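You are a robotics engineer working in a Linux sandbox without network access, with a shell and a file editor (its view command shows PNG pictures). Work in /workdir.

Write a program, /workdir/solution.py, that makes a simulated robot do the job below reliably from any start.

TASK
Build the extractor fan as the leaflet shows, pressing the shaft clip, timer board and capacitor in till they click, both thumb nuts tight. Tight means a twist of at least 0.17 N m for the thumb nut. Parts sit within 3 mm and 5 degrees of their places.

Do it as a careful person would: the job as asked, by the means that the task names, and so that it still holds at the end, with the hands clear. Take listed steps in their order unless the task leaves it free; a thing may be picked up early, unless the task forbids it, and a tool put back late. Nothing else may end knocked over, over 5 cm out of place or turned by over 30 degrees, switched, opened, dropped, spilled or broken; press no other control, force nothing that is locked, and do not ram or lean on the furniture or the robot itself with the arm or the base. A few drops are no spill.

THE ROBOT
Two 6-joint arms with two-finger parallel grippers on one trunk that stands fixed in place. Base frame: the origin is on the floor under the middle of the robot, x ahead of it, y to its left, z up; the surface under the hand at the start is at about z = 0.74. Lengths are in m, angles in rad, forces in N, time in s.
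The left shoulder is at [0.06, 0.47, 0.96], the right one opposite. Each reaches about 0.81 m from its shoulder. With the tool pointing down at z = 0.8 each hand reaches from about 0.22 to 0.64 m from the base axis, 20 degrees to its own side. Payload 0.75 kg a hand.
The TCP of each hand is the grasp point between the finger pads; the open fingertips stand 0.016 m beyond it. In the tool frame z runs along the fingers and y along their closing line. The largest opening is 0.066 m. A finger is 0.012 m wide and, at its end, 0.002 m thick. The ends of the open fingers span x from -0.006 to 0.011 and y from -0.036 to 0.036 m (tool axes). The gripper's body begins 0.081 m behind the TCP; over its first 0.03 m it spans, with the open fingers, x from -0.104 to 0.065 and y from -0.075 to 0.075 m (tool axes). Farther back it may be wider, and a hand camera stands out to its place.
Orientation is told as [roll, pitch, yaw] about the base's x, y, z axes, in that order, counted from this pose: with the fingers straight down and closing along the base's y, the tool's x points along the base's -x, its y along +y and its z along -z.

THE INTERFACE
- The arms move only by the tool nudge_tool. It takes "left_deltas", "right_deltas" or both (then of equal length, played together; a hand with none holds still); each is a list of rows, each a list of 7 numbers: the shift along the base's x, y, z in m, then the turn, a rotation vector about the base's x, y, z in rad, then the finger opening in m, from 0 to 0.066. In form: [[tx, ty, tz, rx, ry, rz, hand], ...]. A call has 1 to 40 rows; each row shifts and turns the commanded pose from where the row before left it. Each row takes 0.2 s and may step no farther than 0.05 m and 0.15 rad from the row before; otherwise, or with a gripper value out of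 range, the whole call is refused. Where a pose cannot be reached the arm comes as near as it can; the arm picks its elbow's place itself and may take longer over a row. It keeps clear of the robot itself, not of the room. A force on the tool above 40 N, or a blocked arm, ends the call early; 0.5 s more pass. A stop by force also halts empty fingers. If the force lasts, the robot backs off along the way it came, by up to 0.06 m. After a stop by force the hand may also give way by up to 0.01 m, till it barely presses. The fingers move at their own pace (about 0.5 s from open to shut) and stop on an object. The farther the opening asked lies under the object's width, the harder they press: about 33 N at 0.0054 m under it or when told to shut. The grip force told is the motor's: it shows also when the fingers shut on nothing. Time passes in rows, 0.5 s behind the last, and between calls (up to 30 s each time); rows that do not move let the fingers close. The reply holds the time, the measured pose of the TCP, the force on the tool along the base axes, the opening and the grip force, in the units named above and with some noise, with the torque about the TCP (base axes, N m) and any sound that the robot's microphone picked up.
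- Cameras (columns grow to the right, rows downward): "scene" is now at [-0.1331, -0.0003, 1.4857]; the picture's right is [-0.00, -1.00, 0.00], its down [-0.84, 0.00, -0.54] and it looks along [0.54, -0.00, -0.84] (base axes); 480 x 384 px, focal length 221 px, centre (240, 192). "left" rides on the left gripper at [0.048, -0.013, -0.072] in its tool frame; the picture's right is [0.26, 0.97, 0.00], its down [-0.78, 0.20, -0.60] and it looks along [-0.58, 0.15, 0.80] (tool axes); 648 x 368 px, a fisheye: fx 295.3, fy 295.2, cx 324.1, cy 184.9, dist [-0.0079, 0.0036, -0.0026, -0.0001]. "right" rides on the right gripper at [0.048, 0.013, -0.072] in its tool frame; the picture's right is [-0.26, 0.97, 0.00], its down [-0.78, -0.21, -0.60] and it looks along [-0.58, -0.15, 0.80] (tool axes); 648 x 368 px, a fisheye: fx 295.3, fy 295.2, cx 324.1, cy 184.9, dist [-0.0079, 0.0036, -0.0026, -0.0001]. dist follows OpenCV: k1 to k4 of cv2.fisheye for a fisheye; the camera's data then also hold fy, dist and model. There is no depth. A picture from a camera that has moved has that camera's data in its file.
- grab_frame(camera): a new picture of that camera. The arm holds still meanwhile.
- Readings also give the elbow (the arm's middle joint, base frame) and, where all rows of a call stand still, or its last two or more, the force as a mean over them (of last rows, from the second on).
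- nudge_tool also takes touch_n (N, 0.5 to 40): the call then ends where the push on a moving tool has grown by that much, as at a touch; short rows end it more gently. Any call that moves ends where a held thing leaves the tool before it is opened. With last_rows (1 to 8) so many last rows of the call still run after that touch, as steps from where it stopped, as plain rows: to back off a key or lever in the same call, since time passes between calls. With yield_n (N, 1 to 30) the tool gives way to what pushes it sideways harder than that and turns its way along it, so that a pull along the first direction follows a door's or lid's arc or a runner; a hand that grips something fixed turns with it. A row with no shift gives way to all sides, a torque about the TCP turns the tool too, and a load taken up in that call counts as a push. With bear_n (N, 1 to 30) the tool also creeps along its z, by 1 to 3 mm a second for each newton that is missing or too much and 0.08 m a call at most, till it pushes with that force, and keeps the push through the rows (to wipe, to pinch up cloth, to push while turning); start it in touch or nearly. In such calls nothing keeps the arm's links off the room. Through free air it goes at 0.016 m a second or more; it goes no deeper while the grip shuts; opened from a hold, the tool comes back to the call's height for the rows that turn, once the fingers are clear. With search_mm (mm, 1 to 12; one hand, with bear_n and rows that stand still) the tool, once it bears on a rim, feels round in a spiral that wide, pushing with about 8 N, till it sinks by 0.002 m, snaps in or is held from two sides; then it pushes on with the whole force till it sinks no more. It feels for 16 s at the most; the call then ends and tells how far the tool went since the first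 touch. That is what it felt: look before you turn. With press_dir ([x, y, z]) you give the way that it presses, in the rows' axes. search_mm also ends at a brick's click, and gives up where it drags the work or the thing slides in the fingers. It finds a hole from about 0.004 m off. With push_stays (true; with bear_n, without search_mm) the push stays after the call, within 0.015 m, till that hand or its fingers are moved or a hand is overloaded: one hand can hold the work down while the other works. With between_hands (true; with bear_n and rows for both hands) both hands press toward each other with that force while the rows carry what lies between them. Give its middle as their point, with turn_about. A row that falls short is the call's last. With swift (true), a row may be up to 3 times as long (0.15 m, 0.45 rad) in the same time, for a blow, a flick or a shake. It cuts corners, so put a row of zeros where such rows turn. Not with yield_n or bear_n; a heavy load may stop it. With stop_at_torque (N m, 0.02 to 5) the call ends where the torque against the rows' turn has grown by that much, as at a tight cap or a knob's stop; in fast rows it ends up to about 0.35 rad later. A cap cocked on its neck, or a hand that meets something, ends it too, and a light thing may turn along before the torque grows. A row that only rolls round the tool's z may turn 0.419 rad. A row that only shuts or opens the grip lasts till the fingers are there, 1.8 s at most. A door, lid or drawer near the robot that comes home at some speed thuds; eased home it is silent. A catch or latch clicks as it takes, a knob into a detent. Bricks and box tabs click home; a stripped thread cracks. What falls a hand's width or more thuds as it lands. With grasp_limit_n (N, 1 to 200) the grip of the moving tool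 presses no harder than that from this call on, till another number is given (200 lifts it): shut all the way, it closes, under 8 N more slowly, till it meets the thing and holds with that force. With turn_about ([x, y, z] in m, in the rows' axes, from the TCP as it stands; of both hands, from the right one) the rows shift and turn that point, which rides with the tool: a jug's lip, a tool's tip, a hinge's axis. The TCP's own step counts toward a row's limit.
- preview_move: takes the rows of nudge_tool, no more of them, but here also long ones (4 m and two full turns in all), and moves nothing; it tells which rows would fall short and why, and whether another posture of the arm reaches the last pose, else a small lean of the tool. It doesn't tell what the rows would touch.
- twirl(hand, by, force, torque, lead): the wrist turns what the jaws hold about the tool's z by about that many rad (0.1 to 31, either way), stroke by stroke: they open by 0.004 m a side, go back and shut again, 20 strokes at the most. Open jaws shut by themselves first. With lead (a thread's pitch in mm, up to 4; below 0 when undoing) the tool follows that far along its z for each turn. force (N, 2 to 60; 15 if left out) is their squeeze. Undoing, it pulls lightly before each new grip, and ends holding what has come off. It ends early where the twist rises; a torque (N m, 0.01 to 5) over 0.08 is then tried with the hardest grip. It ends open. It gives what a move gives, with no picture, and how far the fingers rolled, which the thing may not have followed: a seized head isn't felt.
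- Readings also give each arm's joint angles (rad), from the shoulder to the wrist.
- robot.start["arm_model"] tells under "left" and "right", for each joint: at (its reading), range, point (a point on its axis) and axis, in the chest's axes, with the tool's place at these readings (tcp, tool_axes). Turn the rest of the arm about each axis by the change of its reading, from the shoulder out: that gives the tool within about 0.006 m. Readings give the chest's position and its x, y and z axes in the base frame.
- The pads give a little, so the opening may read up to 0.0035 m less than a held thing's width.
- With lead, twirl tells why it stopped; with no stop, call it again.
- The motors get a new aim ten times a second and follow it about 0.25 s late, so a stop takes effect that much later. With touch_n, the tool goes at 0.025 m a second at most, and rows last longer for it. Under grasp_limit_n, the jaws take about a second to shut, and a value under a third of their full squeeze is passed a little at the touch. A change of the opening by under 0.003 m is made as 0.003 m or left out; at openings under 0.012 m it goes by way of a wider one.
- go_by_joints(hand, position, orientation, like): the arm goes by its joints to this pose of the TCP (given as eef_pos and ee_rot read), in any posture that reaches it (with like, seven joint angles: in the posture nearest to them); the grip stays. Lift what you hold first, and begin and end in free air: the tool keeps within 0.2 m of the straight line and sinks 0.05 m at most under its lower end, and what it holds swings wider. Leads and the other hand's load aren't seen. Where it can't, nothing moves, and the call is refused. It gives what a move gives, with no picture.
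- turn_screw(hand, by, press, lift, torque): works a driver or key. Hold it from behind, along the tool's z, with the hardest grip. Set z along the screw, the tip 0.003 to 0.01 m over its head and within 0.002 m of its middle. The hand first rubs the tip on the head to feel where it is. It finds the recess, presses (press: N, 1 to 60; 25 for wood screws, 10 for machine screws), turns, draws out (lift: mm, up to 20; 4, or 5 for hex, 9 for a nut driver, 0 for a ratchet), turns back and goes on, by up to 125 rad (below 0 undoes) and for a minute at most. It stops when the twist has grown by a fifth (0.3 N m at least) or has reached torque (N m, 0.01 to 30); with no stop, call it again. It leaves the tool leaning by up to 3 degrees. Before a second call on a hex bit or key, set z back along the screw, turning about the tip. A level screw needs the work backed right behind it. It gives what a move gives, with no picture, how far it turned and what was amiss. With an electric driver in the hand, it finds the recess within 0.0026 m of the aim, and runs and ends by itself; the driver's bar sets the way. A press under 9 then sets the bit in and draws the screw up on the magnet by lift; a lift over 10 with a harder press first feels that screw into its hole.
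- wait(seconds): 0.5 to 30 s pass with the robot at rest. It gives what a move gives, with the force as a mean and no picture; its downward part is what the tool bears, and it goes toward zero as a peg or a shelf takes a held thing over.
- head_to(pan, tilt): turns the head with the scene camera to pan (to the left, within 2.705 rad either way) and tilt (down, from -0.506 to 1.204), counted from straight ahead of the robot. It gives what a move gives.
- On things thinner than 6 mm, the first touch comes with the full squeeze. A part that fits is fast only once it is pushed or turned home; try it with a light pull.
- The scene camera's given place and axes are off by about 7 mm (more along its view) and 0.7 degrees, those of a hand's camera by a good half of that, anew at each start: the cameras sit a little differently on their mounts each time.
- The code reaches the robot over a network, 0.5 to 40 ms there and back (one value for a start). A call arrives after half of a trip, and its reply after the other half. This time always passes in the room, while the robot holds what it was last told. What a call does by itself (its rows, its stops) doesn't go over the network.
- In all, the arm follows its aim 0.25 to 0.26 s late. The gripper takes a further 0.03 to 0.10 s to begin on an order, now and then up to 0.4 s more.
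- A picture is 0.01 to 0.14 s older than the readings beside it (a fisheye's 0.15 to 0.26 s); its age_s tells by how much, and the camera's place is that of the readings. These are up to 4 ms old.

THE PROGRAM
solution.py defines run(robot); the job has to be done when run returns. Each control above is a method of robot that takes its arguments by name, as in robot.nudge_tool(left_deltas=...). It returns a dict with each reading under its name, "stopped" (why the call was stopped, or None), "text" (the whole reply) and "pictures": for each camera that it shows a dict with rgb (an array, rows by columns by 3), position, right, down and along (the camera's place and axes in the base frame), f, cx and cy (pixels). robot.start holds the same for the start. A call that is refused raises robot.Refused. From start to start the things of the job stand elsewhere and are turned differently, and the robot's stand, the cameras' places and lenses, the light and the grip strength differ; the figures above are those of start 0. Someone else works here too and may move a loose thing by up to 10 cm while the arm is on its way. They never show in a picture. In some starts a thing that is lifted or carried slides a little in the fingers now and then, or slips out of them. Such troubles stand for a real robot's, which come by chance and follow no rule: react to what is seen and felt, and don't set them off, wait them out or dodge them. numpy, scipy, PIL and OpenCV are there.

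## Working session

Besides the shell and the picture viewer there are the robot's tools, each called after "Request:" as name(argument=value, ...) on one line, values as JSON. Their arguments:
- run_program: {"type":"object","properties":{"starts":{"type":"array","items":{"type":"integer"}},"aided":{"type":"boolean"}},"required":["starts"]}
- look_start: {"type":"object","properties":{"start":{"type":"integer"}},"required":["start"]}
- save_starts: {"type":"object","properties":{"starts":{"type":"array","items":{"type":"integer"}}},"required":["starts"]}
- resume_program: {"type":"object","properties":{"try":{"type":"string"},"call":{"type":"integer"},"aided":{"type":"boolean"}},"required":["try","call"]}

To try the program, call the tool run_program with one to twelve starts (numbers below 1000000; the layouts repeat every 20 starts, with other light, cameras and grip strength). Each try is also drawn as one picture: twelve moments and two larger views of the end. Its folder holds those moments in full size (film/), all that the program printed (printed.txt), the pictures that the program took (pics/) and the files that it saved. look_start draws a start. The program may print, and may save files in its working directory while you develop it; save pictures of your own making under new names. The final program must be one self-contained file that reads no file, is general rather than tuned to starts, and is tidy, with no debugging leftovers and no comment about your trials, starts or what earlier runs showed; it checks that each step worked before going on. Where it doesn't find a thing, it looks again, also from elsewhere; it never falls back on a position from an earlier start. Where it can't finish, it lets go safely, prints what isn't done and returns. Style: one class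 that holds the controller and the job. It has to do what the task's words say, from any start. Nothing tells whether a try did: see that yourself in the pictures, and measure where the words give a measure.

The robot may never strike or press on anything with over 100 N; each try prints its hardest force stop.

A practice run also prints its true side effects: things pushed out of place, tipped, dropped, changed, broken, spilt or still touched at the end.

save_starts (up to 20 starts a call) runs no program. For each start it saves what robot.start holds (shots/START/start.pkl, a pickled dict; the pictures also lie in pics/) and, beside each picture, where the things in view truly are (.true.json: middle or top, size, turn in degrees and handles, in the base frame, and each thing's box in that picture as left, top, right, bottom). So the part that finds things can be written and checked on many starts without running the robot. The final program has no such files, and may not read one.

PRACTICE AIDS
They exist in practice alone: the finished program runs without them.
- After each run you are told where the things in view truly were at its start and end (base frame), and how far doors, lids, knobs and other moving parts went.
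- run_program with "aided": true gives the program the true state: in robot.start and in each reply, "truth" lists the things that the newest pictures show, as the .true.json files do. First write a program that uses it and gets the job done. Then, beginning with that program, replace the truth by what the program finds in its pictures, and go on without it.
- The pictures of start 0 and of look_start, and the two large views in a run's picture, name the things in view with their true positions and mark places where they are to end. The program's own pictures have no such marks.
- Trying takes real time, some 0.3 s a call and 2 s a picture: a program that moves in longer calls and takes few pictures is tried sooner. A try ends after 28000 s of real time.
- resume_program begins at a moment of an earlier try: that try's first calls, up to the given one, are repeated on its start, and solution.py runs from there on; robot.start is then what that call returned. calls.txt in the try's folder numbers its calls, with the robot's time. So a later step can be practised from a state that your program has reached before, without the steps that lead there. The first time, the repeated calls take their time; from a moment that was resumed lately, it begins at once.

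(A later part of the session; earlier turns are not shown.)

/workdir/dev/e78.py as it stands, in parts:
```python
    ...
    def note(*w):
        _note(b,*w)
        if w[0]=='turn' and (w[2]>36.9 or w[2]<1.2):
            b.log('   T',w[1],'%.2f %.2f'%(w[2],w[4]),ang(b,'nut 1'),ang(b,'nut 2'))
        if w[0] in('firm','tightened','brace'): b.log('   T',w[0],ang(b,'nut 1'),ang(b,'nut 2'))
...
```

```bash
cd /workdir; sed -n 1130,1480p solution.py
```

```text
    def match(self, view, name, place, sigma, tries=600):
        axes = pose(apply(place, footprint(name).mean(0)))
        return fit(view, self.shape(name), place, np.array(sigma, float), axes, self.blockers(view, name), tries)

    def face(self, views, name):
        """Turns a part's place round if its marked face shows on the other side; tells how sure that is."""
        turn, points, normal, weights = MARKS[name]
        evidence = 0.0
        for view in views:
            found = self.match(view, name, self.where[name], (5, 5, 1, 0.5, 0.5, 2))
            for sign, place in ((1, found["place"]), (-1, found["place"] @ turn)):
                sight = apply(inv(place), view["camera"][:3, 3]) - points.mean(0)
                pixels = project(view["lens"], apply(inv(view["camera"]) @ place, points))
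                if found["match"] > 0.45 and sight @ normal > 0.33 * norm(sight) \
                        and in_sight(view, apply(place, points), self.blockers(view, name)).all():
                    colour = np.median(sample(view["tints"], pixels), 0)
                    marked = np.clip(np.r_[colour, place[2, :3] @ normal, 1] @ weights, -1, 1)
                    evidence += sign * marked
        if evidence < 0:
            self.where[name] = self.where[name] @ turn
        return abs(evidence)

    def orient(self, views, name):
        """Makes sure which way round a part lies, looking at it from the side if the pictures leave a doubt."""
        views, point = list(views), apply(self.where[name], MARKS[name][1].mean(0))
        hand = nearest_hand(point)
        normal = self.where[name][:3, :3] @ MARKS[name][2]
        turn = wrap(2 * (np.arctan2(normal[1], normal[0]) - bearing(hand, point))) / 2
        for side, lean in ((turn, 0.35), (turn - np.copysign(np.pi, turn), 0.35), (turn, 0.6), (0, 0)):
            if self.face(views, name) > 1.4:
                return
            tool = self.vantage(hand, point, side, lean, 170)
            if tool is not None:
                views.append(self.look_from(hand, tool))
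        self.face(views, name)

    def inspect(self, name):
        """Finds out how a part that may have tipped over is lying, by a close look from several sides."""
        point = apply(self.where[name], (0, 0, ROLLING[kind_of(name)][1] / 2))
        hand = nearest_hand(point)
        tools = [self.vantage(hand, point, turn, 0.2, 140, 50) for turn in (1.6, -1.6, 0)]
        views = [self.look_from(hand, tool) for tool in tools if tool is not None]
        fits = [[self.match(view, name, place, (4, 4, 1, 0.3, 0.3, 8)) for view in views]
                for place in rests(name, *point[:2], True)]
        merits = [sum(found["found"] * found["match"] for found in each) for each in fits]
        best = [found for found in fits[np.argmax(merits)] if found["match"] > 0.4]
        if not best:
            raise self.Lost(name)
        self.where[name] = best[-1]["place"]
        if tilt_of(self.where[name]) < 0.1:
            self.tipped.remove(name)

    def find_housing(self, views, least):
        """Finds the housing, not taking the cover for it, and calibrates the arms on it; tells whether that worked."""
        self.where, self.sightings = {}, []
        for name in ("cover", "housing"):
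            place = self.detect(views, name, least, 3.0)
            if place is not None:
                self.put(name, flat(*place[:2, 3], yaw_of(place)))
        if "housing" in self.where:
            for hand in HANDS:
                self.study_housing(hand, SIDES)
            for view in views:
                self.sight_housing(self.locate_view(view), (3, 3, 3, 1, 1, 1), 600)
            self.weed_sightings()
        self.where.pop("cover", None)
        return len(self.sightings) > 5

    def find_parts(self):
        """Looks the table over till it has found every part."""
        views, calibrated = [], False
        for turn, least in ((0.0, 0.4), (0.7, 0.32), (-0.7, 0.32)):
            views += self.survey("left", turn) + self.survey("right", turn)
            calibrated = calibrated or self.find_housing(views, least)
            views = [self.locate_view(view) for view in views]
            for name in PARTS if calibrated else ():
                for finder in (self.beside_board, self.detect)[name != "flap":]:
                    place = None if name in self.where else finder(views, name, least)
                    if place is not None:
                        self.put(name, place)
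            if all(name in self.where for name in PARTS):
                break
        else:
            raise self.Failed("not found: " + ", ".join(name for name in PARTS if name not in self.where))
        self.place_holder()
        for name in MARKS:
            self.orient(views, name)
        for name in SEATS:
            point = apply(self.where[name], footprint(name).mean(0))
            hand = nearest_hand(point)
            tool = self.vantage(hand, point, 0, 0, 170) if span(hand, point) > 700 else None
            if tool is not None:
                self.spot(self.look_from(hand, tool), name, (8, 8, 1, 0.3, 0.3, 5))

    def place_holder(self):
        """The holder lies between the flap and the board, which stand in it."""
        flap, board = self.where["flap"][:2, 3], self.where["board"][:2, 3]
        yaw = np.arctan2(*(board - flap)[::-1]) - np.pi / 2
        self.where["holder"] = flat(*(flap + board) / 2, yaw)
        if abs(wrap(yaw_of(self.where["flap"]) - yaw)) > np.pi / 2:
            self.where["flap"] = self.where["flap"] @ pose(turn=(0, 0, np.pi))

    def shift_holder(self, name, last):
        """Takes it that the holder, with what else stands in it, went along with a part that was moved."""
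        turn = wrap(2 * (yaw_of(self.where[name]) - yaw_of(last))) / 2
        change = flat(*self.where[name][:2, 3], turn) @ inv(flat(*last[:2, 3]))
        for other in {"holder", *STANDING} - {name, *self.fitted}:
            self.where[other] = change @ self.where[other]

    def search(self, point):
        """Takes more and more pictures: first round about a point, then all over the table."""
        hand, views = nearest_hand(point), []
        for turn in (0, 0.9, -0.9):
            tool = self.vantage(hand, point, turn, 0, 300)
            if tool is not None:
                views.append(self.look_from(hand, tool))
                yield views
        for each in (hand, OTHER[hand]):
            views += self.survey(each)
            yield views

    def in_fan(self, name):
        """Looks for a part that has fallen into or onto the fan and lies about level; gives its place or None."""
        spots = apply(self.where["housing"], corners(range(-84, 85, 14), range(-70, 71, 14), (0,)))
        hand, heights = nearest_hand(spots.mean(0)), widened(self.heights(name), LOOKS[kind_of(name)][1] / 2)
        places = [raised(pose(spot), -headroom(heights, spot[None])) for spot in spots]
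        for turn, distance, tries in ((0, 230, 150), (0.9, 170, 900)):
            tool = self.vantage(hand, np.mean(places, 0)[:3, 3], turn, 0, distance)
            view = self.look(hand) if tool is None else self.look_from(hand, tool)
            found = best_fit(self.match(view, name, place, (6, 6, 4, 8, 8, 1), tries) for place in places)
            if found["match"] < 0.6:
                return None
            places = [found["place"]]
        self.tipped.discard(name)
        return places[0]

    def seek(self, name):
        """Looks for a clear sight of a thing, else for a doubtful one; gives its place or None, and the pictures."""
        slack = 2.0 if name == "housing" else 1.0
        for views in self.search(np.r_[apply(self.where[name], footprint(name).mean(0))[:2], TABLE]):
            place = self.detect(views, name, 0.52, slack)
            if place is not None:
                return place, views
        place = None if name in ("housing", "cover", "flap", *MARKS) else self.in_fan(name)
        return self.detect(views, name, 0.35, slack) if place is None else place, views

    def find_again(self, name):
        """Looks for a thing that is not where it was; the closed fan is known by its cover."""
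        sought = "cover" if name == "housing" and "cover" in self.fitted else name
        last = self.where[sought]
        place, views = self.seek(sought)
        if place is None:
            raise self.Failed(f"the {name} can't be found")
        if sought != name:
            cover = max(equivalents(sought, place), key=lambda p: p[:3, 0] @ last[:3, 0])
            place = cover @ inv(last) @ self.where[name]
        self.put(name, flat(*place[:2, 3], yaw_of(place)) if name == "housing" else place)
        if name in MARKS:
            self.orient(views, name)
        if name in STANDING and norm((last - self.where["holder"])[:2, 3]) < 40:
            self.shift_holder(name, last)

    # ------------------------------------------------------------ planning

    def heights(self, *without, things=None):
        things = self.where if things is None else things
        return relief([(flat(0, 0), PLATFORM + LEAFLET)] + [(place, SHAPES[kind_of(name)]["solids"])
                                                            for name, place in things.items() if name not in without])

    def maps(self, *without, things=None):
        return margins(self.heights(*without, things=things))

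    def grips(self, name):
        return grasps(name) + (slants(name) if name in self.tipped else [])

    def free_places(self, name, heights):
        """Places on the table, within reach, where a part could be put down."""
        if name in STANDING:
            return []
        heights, step = widened(heights, 22), 60 if name in ("cover", "housing", *self.tipped) else 30
        return [place for x in range(240, 560, step) for y in range(-420, 421, step)
                for place in rests(name, x, y, name in self.tipped)
                if headroom(heights, apply(place, footprint(name))) > -1]

    @staticmethod
    def options(hand, name, place, maps, grips, room=14.0, lean_cost=2.0):
        """For each grasp of a part at a place: the least cost and the tool pose that has it."""
        tools = equivalents(name, place)[None] @ np.array([grip[0] for grip in grips])[:, None]
        level = np.abs(tools[..., 2, 1]) < 0.14
        costs = np.full(level.shape, np.inf)
        if level.any():
            costs[level] = effort(hand, tools[level]) + lean_cost * lean_of(tools[level]) ** 2
        least, chosen = np.full(len(grips), np.inf), tools[:, 0].copy()
        for i in np.flatnonzero(np.isfinite(costs.min(1))):
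            skin = finger_skin(min(OPEN, grips[i][1] + room))
            for k in np.argsort(costs[i]):
                if costs[i, k] >= least[i]:
                    break
                tight, roomy, wide = (headroom(heights, apply(tools[i, k], points))
                                      for heights, points in zip(maps, (skin, skin, HAND_SKIN)))
                cost = costs[i, k] + (np.inf if tight < 0.3 or wide < 4 else (roomy < 0.3) + 0.5 * (wide < 15))
                if cost < least[i]:
                    least[i], chosen[i] = cost, tools[i, k]
        return least + [grip[2] for grip in grips], chosen

    def rate(self, name, place, maps, *terms):
        """The cost of every grasp of a part at a place, the left hand's first."""
        return np.concatenate([self.options(hand, name, place, maps, self.grips(name), *terms)[0] for hand in HANDS])

    def rate_seat(self, name, seat, maps):
        return self.rate(name, seat, maps, 8.0, 12.0 if HANDLING[kind_of(name)][3] > 2 else 4.0)

    def rate_touches(self, stand, maps, ways):
        """For each hand: the cost of these ways to touch something in the housing."""
        return [self.options(hand, "housing", stand, maps, ways, 0.0, 12.0)[0] for hand in HANDS]

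    def route(self, name, goal, seated):
        """The first leg of the best way to the goal, by regrasping on the table if need be.

        It gives the hand, the grasp, the place to go to and whether that is the goal."""
        maps, places = self.maps(name), [self.where[name], goal]
        costs = [self.rate(name, places[0], maps), (self.rate_seat if seated else self.rate)(name, goal, maps)]
        if not np.isfinite(costs[0].min() + costs[1].min()):
            raise self.Failed(f"no hand gets at the {name} or at its place")
        if (costs[0] + costs[1]).min() > costs[0].min() + costs[1].min() + RELAY_COST:
            places += self.free_places(name, self.heights(name))
            costs += [self.rate(name, place, maps) + 0.2 for place in places[2:]]
        costs, spots = np.array(costs), np.array([place[:2, 3] for place in places])
        legs = np.array([(cost + costs).min(1) + norm(spots - spot, axis=1) / 600 for cost, spot in zip(costs, spots)])
        totals, before = dijkstra(legs + RELAY_COST, indices=0, return_predecessors=True)
        if not np.isfinite(totals[1]):
            raise self.Failed(f"there is no way to carry the {name}")
        first = 1
        while before[first] != 0:
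            first = before[first]
        side, grip = divmod((costs[0] + costs[first]).argmin(), len(self.grips(name)))
        return HANDS[side], self.grips(name)[grip], places[first], first == 1

    def best_rest(self, name, heights, grips=None, hands=HANDS):
        """The free place to which a part is most easily brought with one of these grasps; None if there is none."""
        maps, places = margins(heights - (0 if grips is None else LEEWAY)), self.free_places(name, heights)
        if grips is None:
            grips, start = self.grips(name), self.where[name]
            lifts = self.rate(name, start, self.maps(name))
        else:
            lifts, start = 0.0, self.tool(hands[0])
        costs = [(lifts + np.concatenate([self.options(hand, name, place, maps, grips)[0] for hand in hands])).min()
                 + norm(place[:2, 3] - start[:2, 3]) / 600 for place in places]
        return places[np.argmin(costs)] if np.isfinite(min(costs, default=np.inf)) else None

    @staticmethod
    def nut_work(name, stands):
        """For each place of the housing, turning hand and brace of the other hand: the cost of tightening a nut."""
        studs, holds = stands @ pose(SEATS[name][0]), stands[:, None] @ braces(name)
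        wrists, costs = holds[..., :2, 3] - HAND_LENGTH * holds[..., :2, 2], []
        for hand in HANDS:
            turning = np.min([effort(hand, studs @ tool_at((0, 0, 15), heading)) for heading in (0, 2.1, 4.2)], 0)
            apart = np.min([norm(first[:, None] - second, axis=2) for first in arm_line(hand, studs[:, :2, 3])
                            for second in arm_line(OTHER[hand], wrists)], 0)
            costs.append(2 * turning[:, None] + effort(OTHER[hand], holds) + shortfall(apart, 200, 160)
                         + shortfall(studs[:, :1, 3], 250, 222) + shortfall(wrists[..., 0], 200, 110))
        return np.stack(costs, 1)

    def brace_costs(self, name, stand, maps):
        """The same for one place of the housing, with regard to what stands about."""
        room = headroom(maps[2], np.array([apply(tool, HAND_SKIN) for tool in stand @ braces(name)]))
        return self.nut_work(name, stand[None])[0] + shortfall(room, 16, 4)

    def rough_costs(self, name, goals, lean_cost):
        """The cost of carrying a part to each of many goals, by the arms' reach alone."""
        grips = self.grips(name)
        picks = self.rate(name, self.where[name], self.maps(things={})).reshape(2, -1)
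        turns = equivalents(name, np.eye(4))[::max(1, HANDLING[kind_of(name)][3] // 3)]
        upright = [i for i, grip in enumerate(grips) if lean_of(grip[0]) < 0.1][:4]
        direct, best = np.full((2, len(goals)), np.inf)
        for hand, pick in zip(HANDS, picks):
            for i in {*upright, *[i for i in np.argsort(pick)[:3 if len(turns) > 2 else 10] if np.isfinite(pick[i])]}:
                tool = grips[i][0]
                cost = effort(hand, goals[:, None] @ (turns @ tool)).min(1) + lean_cost * lean_of(tool) ** 2
                direct, best = np.minimum(direct, pick[i] + cost), np.minimum(best, cost)
        return direct if name in STANDING else np.minimum(direct, best + min(picks.min(), 9) + 2 * RELAY_COST)

    def crowded(self, name, stands):
        """For each place of the housing: whether this thing lies in its way."""
        points = apply(self.where[name], footprint(name))[:, :2]
        points = cv2.convexHull(points.astype(np.float32))[:, 0]
        points = np.vstack([points, (points + np.roll(points, 1, 0)) / 2, points.mean(0)])
        own = (points - stands[:, None, :2, 3]) @ stands[:, :2, :2]
        return (np.abs(own - (0, 11.5)) < (90 + 18, 86.5 + 18)).all(2).any(1)

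    def judge_stand(self, stand):
        """The cost of the job with the housing at this place, and the parts that have to make way first."""
        things, total, in_way = {**self.where, "housing": stand}, 0.0, []
        moved = stand is not self.where["housing"]
        for name in SEATS:
            place = things.pop(name)
            maps = self.maps(things=things)
            pick, seat = self.rate(name, place, maps), self.rate_seat(name, stand @ pose(SEATS[name][0]), maps)
            blocked = np.isinf(pick).all()
            if blocked and np.isinf(self.rate(name, place, self.maps("housing", things=things))).all():
                pick = self.rate(name, place, self.maps(things={}))
            elif moved and (blocked or self.crowded(name, stand[None])[0]):
                in_way.append(name)
                pick = self.rate(name, place, self.maps(name)) + 2 * RELAY_COST
            total += min((pick + seat).min(), np.inf if name in STANDING else pick.min() + seat.min() + 2 * RELAY_COST)
            if name in CLICKING:
                total += np.min(self.rate_touches(stand, maps, tampers(name)))
            if name in NUTS:
                total += self.brace_costs(name, stand, maps).min()
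                total += np.mean([min(self.brace_costs(name, stand @ drift, maps).min(), 20) for drift in DRIFTS])
            if not np.isfinite(total):
                break
        return total, in_way

    def rank_stands(self, stands):
        """The best of these places for the housing: for each the cost, the parts in its way and the place."""
        here = self.where["housing"]
        costs = norm(stands[:, :2, 3] - here[:2, 3], axis=1) / 600
        for name in (*SEATS, "holder"):
            costs += self.crowded(name, stands) * (1e3 if name in (*STANDING, "holder") else 2 * RELAY_COST)
        costs += 1e3 * ((footprint("housing") @ stands[:, 0, :3].T + stands[:, 0, 3]).min(0) < 200)
        for name in (*STANDING, *NUTS, "housing", "cover", "motor", "capacitor", "filter"):
            stands, costs = stands[costs < 1e3], costs[costs < 1e3]
            if not len(stands):
                return []
            if name in NUTS:
                costs += self.nut_work(name, stands).min((1, 2))
            elif name == "housing":
                costs += self.rough_costs(name, stands, 2.0)
            else:
                costs += self.rough_costs(name, stands @ pose(SEATS[name][0]), 4.0) * (4 if name == "motor" else 1)
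        choices, lifts = [], self.rate("housing", here, self.maps("housing"))
        while len(choices) < 40 and costs.min() < 1e3 and sum(choice[0] < 1e3 for choice in choices) < 10:
            stand = stands[costs.argmin()]
            costs[np.abs(stands - stand)[:, :2].max(1)[:, [0, 3]].dot((1 / 0.3, 1 / 35)) < 1] = np.inf
            total, in_way = self.judge_stand(stand)
            drops = self.rate("housing", stand, self.maps("housing", *in_way))
            carry = min((lifts + drops).min(), lifts.min() + drops.min() + 4 * RELAY_COST)
            choices.append((total + carry + 2 * RELAY_COST, in_way, stand))
        return choices

    def choose_stand(self):
        """The best place for the housing, and the parts that have to make way for it."""
        grid = corners(range(295, 500, 20), range(-240, 361, 30), np.arange(24) * np.pi / 12)
        choices = [(*self.judge_stand(self.where["housing"]), self.where["housing"])]
        for shift in corners((0, 10), (0, 15), (0, np.pi / 24)):
            choices += self.rank_stands(np.array([flat(*spot) for spot in grid + shift]))
            if sum(choice[0] < 1e3 for choice in choices) >= 8:
                break
        total, in_way, stand = min(choices, key=lambda choice: choice[0])
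        if not np.isfinite(total):
```

```bash
cd /workdir; sed -n 1480,1720p solution.py
```

```text
        if not np.isfinite(total):
            raise self.Failed("there is no place for the housing at which the hands can fit every part")
        return stand, in_way

    # ------------------------------------------------------------ keeping track

    def blockers(self, view, *without):
        if "cover" in without and "cover" in self.fitted:
            without = set(without) | {"housing", *self.fitted} - set(NUTS)
        things = [(place, SHAPES[kind_of(name)]["solids"]) for name, place in self.where.items()
                  if name not in without and norm(place[:2, 3] - view["camera"][:2, 3]) < 350]
        held = self.held[view["hand"]]
        if held and held[0] not in without:
            things.append((view["tool"] @ held[1], SHAPES[kind_of(held[0])]["solids"]))
        return things

    def seat(self, name):
        """Where a part belongs; one that goes onto another goes where the top of that was seen."""
        point = np.array(SEATS[name][0], float)
        point[2] -= min(self.turned.get(name, 0) * PITCH / (2 * np.pi), THREAD)
        base = {"impeller": "motor", "clip": "impeller", "filter": "ring"}.get(name)
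        if base in self.fitted:
            point[:2] = apply(inv(self.where["housing"]) @ self.where[base], (0, 0, footprint(base)[:, 2].max()))[:2]
        return self.where["housing"] @ pose(point)

    def put(self, name, place):
        """Notes where a part is; what is fitted goes along with the housing."""
        if name == "housing" and name in self.where:
            for other in self.fitted:
                self.where[other] = place @ inv(self.where[name]) @ self.where[other]
        self.where[name] = place

    def spot(self, view, name, sigma, least=0.4):
        """Measures a part that lies near its known place; tells whether it is there."""
        found = self.match(view, name, self.where[name], sigma)
        if found["match"] > least:
            self.put(name, found["place"])
        return found["match"] > least

    def spot_housing(self, view, sigma):
        """Measures the housing, by its cover once that is on; tells whether it is there."""
        name = "cover" if "cover" in self.fitted else "housing"
        found = self.match(view, name, self.where[name], sigma)
        if found["match"] < 0.72:
            wider = self.match(view, name, self.where[name], (6, 6, 3, 0.8, 0.8, 3), 2000)
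            found = wider if wider["match"] > max(found["match"] + 0.05, 0.5) else found
        if found["match"] > 0.4:
            self.put("housing", found["place"] @ inv(self.where[name]) @ self.where["housing"])
        return found["match"] > 0.4

    def lose(self, hand):
        """Notes that a part has left the hand."""
        name, hold = self.held[hand]
        self.where[name], self.held[hand] = flat(*(self.tool(hand) @ hold)[:2, 3]), None
        if kind_of(name) in ROLLING:
            self.tipped.add(name)
        raise self.Lost(name)

    def fit_hold(self, view, hold, sigma, tries=600):
        """Measures the part in the fingers, near a supposed hold."""
        name, tool = self.held[view["hand"]][0], view["tool"]
        pads = tool @ pose((2, 0, 9))
        found = fit(view, self.shape(name), tool @ hold, sigma, pads, self.blockers(view, name), tries)
        return {**found, "hold": inv(tool) @ found["place"]}

    def check_hold(self, hand, view):
        """Measures how the part lies in the fingers: about as it was taken, unless two pictures show that it slid."""
        name = self.held[hand][0]
        width, play = HANDLING[kind_of(name)][0], np.array(PLAY.get(name, FIRM), float)
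        found = self.fit_hold(view, self.taken[hand], play)
        slid = self.fit_hold(view, self.taken[hand], play + SLIDE, 3000)
        if slid["match"] > max(0.5, found["match"] + 0.15) and slid["found"] > 1.2 * found["found"] + 4:
            self.move(hand, within_reach(hand, raised(view["tool"], 30)), 8)
            view = self.look(hand)
            found, slid = (self.fit_hold(view, hold, play) for hold in (self.taken[hand], slid["hold"]))
            if slid["match"] > max(0.45, found["match"] + 0.1) and slid["found"] > 1.15 * found["found"] + 2:
                found, self.taken[hand] = slid, slid["hold"]
        if self.width(hand) < width / 3 and (width > 5 or found["match"] < 0.4):
            self.lose(hand)
        if found["match"] > 0.3:
            self.held[hand] = name, found["hold"]

    # ------------------------------------------------------------ handling

    def park(self, hand):
        target = tool_at((300, 540 if hand == "left" else -540, 960), 0)
        if norm(self.tool(hand)[:3, 3] - target[:3, 3]) > 40:
            self.travel(hand, target)

    def load(self, hand):
        return self.reading[hand + "_mean force"][2]

    def gap(self, hand, target):
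        return self.tool(hand)[2, 3] - target[2, 3]

    def lower(self, hand, target, force=5.0, step=4.0):
        """Goes down toward the target till something bears that force; tells how far above it the tool stays."""
        free, gaps = self.load(hand), [np.inf, np.inf, self.gap(hand, target)]
        while gaps[-1] > 0.3 and gaps[-3] - gaps[-1] > 0.3 and self.load(hand) - free < force:
            self.move(hand, raised(target, max(gaps[-1] - step, -1)), 1.5, learn=False)
            gaps.append(self.gap(hand, target))
        return gaps[-1]

    def bear(self, hand, target, force):
        """Presses down ever harder, following what gives way, till a click; tells how far above the target it ends."""
        level, gap = 0.0, self.gap(hand, target)
        for _ in range(12):
            if self.clicked or gap < -4:
                break
            before, level, last = level, min(level + 6, force), gap
            self.press(hand, raised(target, gap), level, 3, before)
            gap = self.gap(hand, target)
            if before == force and last - gap < 0.3:
                break
        if level:
            self.press(hand, self.tool(hand), 1, 2, level)
        return gap

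    def pick(self, hand, name, grip):
        """Takes a part, looking at it on the way, and lifts it a little; one that lies askew is squared up gently."""
        tool = self.options(hand, name, self.where[name], self.maps(name), [grip])[1][0]
        hold = inv(tool) @ self.where[name]
        rise = apply(self.where[name], footprint(name))[:, 2].max() + 6 - apply(tool, (7, 0, TIP))[2]
        slant = 1.3 if name in STANDING else 0.3
        view = self.look_from(hand, within_reach(hand, raised(tool, rise + 18)))
        if not self.spot(view, name, (6, 6, 1, slant, slant, 4)):
            raise self.Lost(name)
        self.grip(hand, grip[1] + 14, 200)
        self.settle(hand, raised(self.where[name] @ inv(hold), rise), 1.0, 3)
        if not self.spot(self.look(hand), name, (1.5, 1.5, 1, 0.3, 0.3, 1), 0.3):
            raise self.Lost(name)
        tool = self.where[name] @ inv(hold)
        self.move(hand, raised(tool, 3), 6)
        self.settle(hand, tool, 0.6, 4)
        if 0.3 < abs(hold[1, 2]) < 0.95:
            self.grip(hand, 0, 7)
        if 0.3 < abs(hold[1, 2]) < 0.6:
            hold = pose((2, 0, 10), np.cross(hold[:3, 2], hold[:3, 2] * (1.1, 0, 1.1))) @ pose((-2, 0, -10)) @ hold
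        self.grip(hand, 0, HANDLING[kind_of(name)][2])
        self.source[hand] = self.tool(hand)
        offset = twist_of(inv(self.source[hand]) @ tool) * (1, 0, 1, 0, 1, 0)
        self.taken[hand] = pose(offset[:3], offset[3:]) @ hold
        self.held[hand] = name, self.taken[hand]
        del self.where[name]
        self.move(hand, within_reach(hand, raised(self.tool(hand), 30)), 6)
        self.check_hold(hand, self.look(hand))

    def let_go(self, hand, room=9.0):
        self.grip(hand, self.width(hand) + room)
        self.move(hand, within_reach(hand, raised(self.tool(hand), 35)), 8)

    def release(self, hand):
        name, hold = self.held[hand]
        self.where[name], self.held[hand] = self.tool(hand) @ hold, None
        self.let_go(hand)

    def actual_grasp(self, hand):
        return inv(self.held[hand][1]), self.width(hand), 0.0

    def posed(self, hand, place):
        """The best of the like places for the part in the hand; None if the hand gets at none of them."""
        name, hold = self.held[hand]
        cost, tool = self.options(hand, name, place, margins(self.heights() - LEEWAY), [self.actual_grasp(hand)], 8.0)
        if np.isfinite(cost[0]):
            return tool[0] @ hold
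        return place if name in STANDING else None

    def set_down(self, hand, place=None):
        """Puts the held part on the table: at this place if the hand gets there, else at a free one or at its last."""
        name = self.held[hand][0]
        place = None if place is None else self.posed(hand, place)
        if place is None:
            rest = self.best_rest(name, self.heights(), [self.actual_grasp(hand)], [hand])
            place = None if rest is None else self.posed(hand, rest)
        if place is None:
            self.put_back(hand)
            raise self.Lost(name)
        self.travel(hand, within_reach(hand, raised(place, 24) @ inv(self.held[hand][1])))
        self.check_hold(hand, self.look(hand))
        tool = place @ inv(self.held[hand][1])
        self.settle(hand, raised(tool, 4), 1.0, 3)
        self.lower(hand, raised(tool, -3), 7 if name == "housing" else 3, 3)
        self.release(hand)
        self.where[name] = place

    def put_back(self, hand):
        """Returns the held part to where it was taken."""
        tool = self.source[hand]
        self.travel(hand, within_reach(hand, raised(tool, 40)))
        self.settle(hand, raised(tool, 25), 0.6, 4)
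        self.lower(hand, raised(tool, -2), 7 if self.held[hand][0] == "housing" else 3, 3)
        self.release(hand)

    def make_way(self, name):
        """Moves a neighbour aside if no hand gets at the part otherwise."""
        place = self.where[name]
        if np.isfinite(self.rate(name, place, self.maps(name)).min()):
            return
        for other in sorted(self.where, key=lambda n: norm(self.where[n][:2, 3] - place[:2, 3])):
            if other not in (name, "housing", "holder", *STANDING, *self.fitted) \
                    and np.isfinite(self.rate(name, place, self.maps(name, other)).min()):
                return self.put_aside(other, flat(*place[:2, 3]), [drum(170, 0, 5)])

    def put_aside(self, name, place, solids):
        """Moves a part off the ground that these solids cover."""
        rest = self.best_rest(name, np.maximum(self.heights(name), relief([(place, solids)])))
        if rest is None:
            raise self.Failed(f"there is no room to put the {name} aside")
        self.set_down(self.bring(name, rest, False), rest)

    def bring(self, name, goal, seated):
        """Takes a part, regrasping it as needed, till a hand holds it in a way fit for the goal; gives that hand."""
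        for _ in range(8):
            if name in self.tipped and name not in MARKS:
                self.inspect(name)
            self.make_way(name)
            hand, grip, place, final = self.route(name, goal, seated)
            if final and name == "cover" and seated:
                self.preview_seat(hand, grip)
            self.pick(hand, name, grip)
            if final and self.posed(hand, goal) is not None:
                return hand
            self.set_down(hand, None if final else place)
        raise self.Failed(f"the {name} could not be brought near")

    # ------------------------------------------------------------ the job

    def place_housing(self):
        """Brings the housing to where the hands get at all its seats."""
        for _ in range(3):
            stand, in_way = self.choose_stand()
            if stand is self.where["housing"]:
                return
            for name in in_way:
                self.put_aside(name, stand, SHAPES["housing"]["solids"])
            self.set_down(self.bring("housing", stand, False), stand)
            self.housing_moves += 1
            for hand in HANDS:
                self.study_housing(hand, SIDES[:5])
            if not any(s["stand"] == self.housing_moves for s in self.sightings):
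                raise self.Lost("housing")
```

```bash
cd /workdir; sed -n 1720,2030p solution.py
```

```text
                raise self.Lost("housing")
            self.weed_sightings()
            if np.isfinite(self.judge_stand(self.where["housing"])[0]):
                return
        raise self.Failed("the housing could not be brought within reach")

    def preview_seat(self, hand, grip):
        """Measures the housing from where the hand will be with the cover, which then hides it."""
        tool = self.options(hand, "cover", self.seat("cover"), self.maps("cover"), [grip], 8.0)[1][0]
        if not self.spot_housing(self.look_from(hand, within_reach(hand, raised(tool, 45))), (4, 4, 1, 0.3, 0.3, 2)):
            raise self.Lost("housing")

    def insert(self, hand, name):
        """Lowers the held part into its seat, feeling round if it lands on the edge; gives the tool's pose there."""
        point, entry, inside, _ = SEATS[name]
        turn = inv(self.seat(name)) @ self.posed(hand, self.seat(name))

        def target(height, shift=np.zeros(3)):
            return pose(shift + (0, 0, height)) @ self.seat(name) @ turn @ inv(self.held[hand][1])

        def align(sigma, shift):
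            view = self.look(hand)
            self.check_hold(hand, view)
            if name != "cover" and not self.spot_housing(view, sigma):
                raise self.Lost("housing")
            self.settle(hand, target(entry + 12, shift), 1.0, 2)
            for slack in (0.4, 1.0, 1.8):
                if self.settle(hand, target(entry + 4, shift), slack, 5, self.held[hand][1][:3, 3]):
                    break

        self.park(OTHER[hand])
        self.travel(hand, within_reach(hand, target(max(entry + 24, 76 - point[2]))))
        align((4, 4, 1, 0.3, 0.3, 2), PECKS[0])
        self.clicked = False
        for shift in PECKS:
            align((1, 1, 0.5, 0.2, 0.2, 0.5), shift)
            if norm((self.tool(hand) - target(0, shift))[:2, 3]) > 3:
                raise self.Failed(f"the hand does not get over the seat of the {name}")
            gap = self.lower(hand, target(-2, shift)) - 2
            if gap > inside - 0.5:
                gap = self.bear(hand, target(0, shift), 10)
            if gap < inside or self.clicked:
                return target(0, shift)
            self.move(hand, target(entry + 8, shift), 2)
        raise self.Failed(f"the {name} does not go into its seat")

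    def hover(self, name, ways):
        """Brings a hand over the best of these ways to touch a fitted part; gives that hand and the tool's pose."""
        costs = self.rate_touches(self.where["housing"], margins(self.heights(name) - LEEWAY), ways)
        if not np.isfinite(np.min(costs)):
            raise self.Failed(f"no hand gets at the {name} to press it in")
        side, way = divmod(np.argmin(costs), len(ways))
        hand, (tool, opening, _) = HANDS[side], ways[way]
        above = within_reach(hand, raised(self.where["housing"] @ tool, max(30, 105 - tool[2, 3])))
        if not self.spot_housing(self.look_from(hand, above), (4, 4, 1, 0.3, 0.3, 3)):
            raise self.Lost("housing")
        self.grip(hand, opening, 200)
        return hand, self.where["housing"] @ tool

    def look_back(self, hand):
        """Lifts the empty hand clear of the fan, opens it and takes a picture."""
        tool = self.tool(hand)
        if tool[2, 3] < TABLE + 105:
            self.move(hand, within_reach(hand, raised(tool, TABLE + 110 - tool[2, 3])), 10)
        self.grip(hand, OPEN)
        return self.look(hand)

    def level_mount(self, hand):
        """Presses the mount down by its wall, where it stands highest, till it is level; gives the last hand used."""
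        for _ in range(5):
            view = self.look_back(hand)
            self.spot_housing(view, (3, 3, 1, 0.3, 0.3, 2))
            found = self.match(view, "mount", self.seat("mount"), (1, 1, 1.5, 5, 5, 1))
            error = inv(self.seat("mount")) @ found["place"]
            if found["match"] < 0.35 or (tilt_of(error) < 0.026 and error[2, 3] < 1):
                break
            hand, tool = self.hover("mount", levellers(np.arctan2(-error[1, 2], -error[0, 2])))
            self.move(hand, raised(tool, 30), 12)
            if self.settle(hand, raised(tool, 16), 0.6, 4) or self.settle(hand, raised(tool, 16), 2.0, 4):
                self.move(hand, raised(tool, 3.5), 4)
                self.settle(hand, raised(tool, 3.5), 0.8, 2)
                self.grip(hand, 0, HANDLING["mount"][2])
                self.bear(hand, tool, SEATS["mount"][3])
            self.let_go(hand)
        return hand

    def tamp(self, name):
        """Presses on a part with the fingertips till it clicks."""
        hand, tool = self.hover(name, tampers(name))
        self.settle(hand, raised(tool, 9), 0.5)
        self.lower(hand, raised(tool, -2), 4, 3)
        self.bear(hand, tool, 31)
        self.let_go(hand)

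    def is_seated(self, hand, name):
        """Looks at a part that has been let go, from elsewhere too if need be; tells whether it is in its seat."""
        place, height = self.where[name], SEATS[name][1] if name in CLICKING else 4
        doubt, in_place = 1 + abs(place[2, 3] - self.seat(name)[2, 3]) / 2, False
        for turn in (None, 0.0, 1.2, -1.2):
            tool = None if turn is None else self.vantage(hand, place[:3, 3], turn, 0, 170)
            view = self.look_back(hand) if tool is None else self.look_from(hand, tool)
            in_place |= name == "cover" or self.spot_housing(view, (3, 3, 1, 0.3, 0.3, 2))
            self.where[name] = min(self.where[name], place, key=lambda p: norm((p - self.seat(name))[:3, 3]))
            if self.spot(view, name, (1.5, 1.5, doubt, 1.5, 1.5, 1.5), 0.3):
                error = inv(self.seat(name)) @ self.where[name]
                if norm(error[:2, 3]) < 4 and -4 < error[2, 3] < height and tilt_of(error) < 0.12:
                    return True
        if not in_place:
            raise self.Lost("housing")
        return False

    def put_in(self, name):
        """Fetches a part, puts it into its seat and presses on it; gives the hand that did it."""
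        hand = next((h for h in HANDS if self.held[h]), None) or self.bring(name, self.seat(name), True)
        tool = self.insert(hand, name)
        if self.bear(hand, tool, SEATS[name][3]) > 2.5 and name not in ("mount", *NUTS):
            self.bear(hand, tool, 26)
        self.release(hand)
        self.fitted.append(name)
        return self.level_mount(hand) if name == "mount" else hand

    def install(self, name):
        """Fits a part, and fits it anew if it does not sit right or does not click when it should."""
        for _ in range(3):
            hand = nearest_hand(self.where[name][:3, 3]) if name in self.fitted else self.put_in(name)
            done = self.is_seated(hand, name)
            if name in CLICKING:
                for _ in range(2):
                    if done and not self.clicked:
                        self.tamp(name)
                done = self.clicked
            if done:
                return
            if not self.turned.get(name):
                self.fitted.remove(name)
            if name in MARKS:
                self.orient([], name)
            if name == "cover":
                self.put_aside(name, self.where["housing"], SHAPES["housing"]["solids"])
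        raise self.Failed(f"the {name} does not click" if name in CLICKING else f"the {name} is not in its seat")

    def brace(self, name):
        """Holds the fan by the other stud, softly if a nut is on that; gives the hand that is to turn this nut."""
        costs = self.brace_costs(name, self.where["housing"], self.maps(*NUTS))
        tools = self.where["housing"] @ braces(name)
        if not np.isfinite(costs.min()):
            raise self.Failed(f"the hands don't get at {name} together")
        side, way = divmod(costs.argmin(), len(tools))
        hand = HANDS[1 - side]
        view = self.look_from(hand, within_reach(hand, raised(tools[way], 30)))
        if not self.spot_housing(view, (4, 4, 3, 0.3, 0.3, 2)):
            raise self.Lost("housing")
        tool = self.where["housing"] @ braces(name)[way]
        self.opening[hand] = 38.0
        self.settle(hand, raised(tool, 15), 0.8, 4)
        self.settle(hand, tool, 0.8, 4)
        self.grip(hand, 0, 4 if set(NUTS) <= set(self.fitted) else 200)
        self.bear(hand, tool, 6)
        self.press(hand, self.tool(hand), 9)
        return OTHER[hand]

    def roll(self, hand, point, start, end, learn=False):
        """Rolls the upright tool about a point from one spin to another; tells whether nothing stopped it."""
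        spins = np.linspace(start, end, 2 + int(abs(end - start) / 0.14))[1:]
        return self.drive(hand, self.course(hand, [upright(hand, point, spin) for spin in spins]), learn=learn)

    def sight_nut(self, hand, name):
        """Looks at the cover from above a nut; gives the point at which the tool takes the nut."""
        point = apply(self.where["housing"], SEATS[name][0])
        inward = self.where["housing"][:2, 3] - point[:2]
        spin = np.clip(wrap(np.arctan2(inward[1], inward[0]) - bearing(hand, point)), -STROKE, STROKE)
        self.opening[hand] = OPEN
        self.travel(hand, upright(hand, point + 55 * UP, spin))
        if not self.spot_housing(self.look(hand), (4, 4, 3, 0.3, 0.3, 1.5)):
            raise self.Lost("housing")
        self.opening[hand] = ROUND_NUT
        self.roll(hand, point + 45 * UP, spin, STROKE + 0.5, True)
        return apply(self.where["housing"], SEATS[name][0]) + 17 * UP

    def stroke(self, hand, name, point, idle):
        """Turns a nut till the wrist is at its end or the nut stops; gives the twists felt and whether it stopped."""
        spin, twists = STROKE, [0.0]
        while spin > 0.01 - STROKE:
            step = min(1.1 if self.turned[name] < RUN_DOWN else 0.15, spin + STROKE)
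            if not self.roll(hand, point, spin, spin - step) or self.width(hand) < 20.3:
                return twists, True
            spin, self.turned[name] = spin - step, self.turned[name] + step
            twists.append(self.reading[hand + "_torque"][2] - idle)
            firm, drift = max(twists) > SNUG, norm((self.tool(hand)[:3, 3] - point)[:2])
            slipped = firm and (twists[-1] < max(twists) - 0.13 or drift > 3.5)
            if slipped or drift > 5 or np.mean(twists[-2:]) > UTMOST:
                return twists, firm
        return twists, False

    def screw(self, hand, name):
        """Turns a nut till it has stopped twice; takes it higher up if the fingers rub on the cover."""
        point = middle = self.sight_nut(hand, name)
        self.roll(hand, point + 18 * UP, STROKE + 0.5, STROKE)
        idle = np.mean([self.call("wait", seconds=0.5)[hand + "_torque"][2] for _ in range(8)])
        felt, rubs, enough = [], 0, len(self.stops[name]) + 2
        while self.turned[name] < 70 and rubs < 4:
            self.settle(hand, upright(hand, middle, STROKE), 0.6, 4)
            if self.grip(hand, 0, 200) < 19:
                return
            twists, stopped = self.stroke(hand, name, point, idle)
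            felt += twists
            if not stopped:
                middle = np.r_[(apply(self.tool(hand), (0, 0, 8)) + middle)[:2] / 2, point[2]]
            elif self.turned[name] < RUN_DOWN:
                point, middle, rubs = point + 1.5 * UP, middle + 1.5 * UP, rubs + 1
            else:
                self.stops[name].append((max(felt[-12:]), sum(twist > LOADED for twist in felt[-20:]) >= 8))
                felt = []
            if len(self.stops[name]) == enough or self.is_tight(name):
                return
            self.grip(hand, ROUND_NUT)
            self.move(hand, raised(self.tool(hand), 9), 3)
            self.roll(hand, middle + 9 * UP, wrap(heading_of(self.tool(hand)) - bearing(hand, point)), STROKE, True)

    def is_tight(self, name):
        """Whether a nut took the twist after a good turn under load and stopped once more, or took it four times."""
        stops = self.stops[name]
        held = sum(twist >= TIGHT for twist, _ in stops)
        return held >= (1 if any(drawn for _, drawn in stops[:-1]) else 4)

    def turn_nut(self, name):
        """Screws a nut on while the other hand holds the fan."""
        hand = self.brace(name)
        try:
            self.screw(hand, name)
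        finally:
            for each in (hand, OTHER[hand]):
                self.let_go(each, 14)
            self.where[name] = self.seat(name)

    def fit_nut(self, name):
        """Puts a thumb nut on its stud and runs it down; whatever twist the other took before no longer counts."""
        self.stops = {each: [] for each in NUTS}
        for _ in range(4):
            self.install(name)
            self.turn_nut(name)
            if self.stops[name]:
                return
        raise self.Failed(f"{name} does not run down its stud")

    def tighten_nuts(self):
        """Goes round the nuts till both are tight."""
        for name in NUTS * 3:
            if not self.is_tight(name):
                self.turn_nut(name)
        for name in NUTS:
            if not self.is_tight(name):
                raise self.Failed(f"{name} did not take a twist of {TIGHT} N m")

    def pursue(self, step, *arguments):
        """Does a step; looks for whatever goes astray in it and goes on."""
        for _ in range(14):
            try:
                return step(*arguments)
            except self.Lost as lost:
                self.find_again(lost.args[0])
        raise self.Failed("things keep going astray")

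    def persist(self, *step):
        """Does a step, and begins it anew with free hands if it fails."""
        for _ in range(2):
            try:
                return self.pursue(*step)
            except Exception:
                self.withdraw()
        return self.pursue(*step)

    def withdraw(self):
        """Puts down what is still held and takes both hands away."""
        for hand in sorted(HANDS, key=lambda each: bool(self.held[each])):
            try:
                if self.held[hand]:
                    self.put_back(hand)
                elif not self.opening[hand]:
                    self.let_go(hand)
                self.park(hand)
            except Exception as reason:
                print(f"The {hand} hand could not withdraw: {reason}")

    def build(self):
        """Does the leaflet's steps in their order; after one that fails it only lets go and tells what is left."""
        steps = [("finding the parts", self.find_parts), ("placing the housing", self.place_housing),
                 *[(f"fitting the {name}", self.fit_nut if name in NUTS else self.install, name) for name in SEATS],
                 ("getting both nuts tight", self.tighten_nuts)]
        for number, (_, *step) in enumerate(steps):
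            try:
                self.persist(*step)
            except Exception as reason:
                print(f"Stopped: {reason}. Not done: {', '.join(label for label, *_ in steps[number:])}.")
                break
        else:
            print("The fan is built.")
        self.withdraw()


def run(robot):
    FanBuilder(robot).build()
```

```bash
cd /workdir; tail -c 120 src/d_robot.py | cat -A | tail -5; head -c 120 src/dd_survey.py | cat -A | head -4
python3 - <<'E'
s=open('src/d_robot.py').read().rstrip('\n')+'\n'
t='\n'+open('src/dd_survey.py').read().lstrip('\n')
open('src/d_robot.py','w').write(s); open('src/dd_survey.py','w').write(t)
E
python3 build.py final; python3 lint.py; awk 'length>120' solution.py | wc -l
python3 - <<'E'
import re
s=open('/workdir/solution.py').read()
print([s.count('\n',0,m.start()) for m in re.finditer(r'\n\n\n +',s)], 'note(' in s, 'open(' in s, 'truth' in s)
E
md5sum solution.py; cp solution.py final_A.py; rm -rf src_062; cp -r src src_062
```

```text
1000, self.mount_error[h][:3]] for h in HANDS])$
                return$
            del self.sightings[errors.argmax()]$
$
$
    # ------------------------------------------------------------ finding things$
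$
    def vantage(self, hand, point, tunused __init__
0
[] False False False
126c763c296a4f97b888aff58708c41e  solution.py
```

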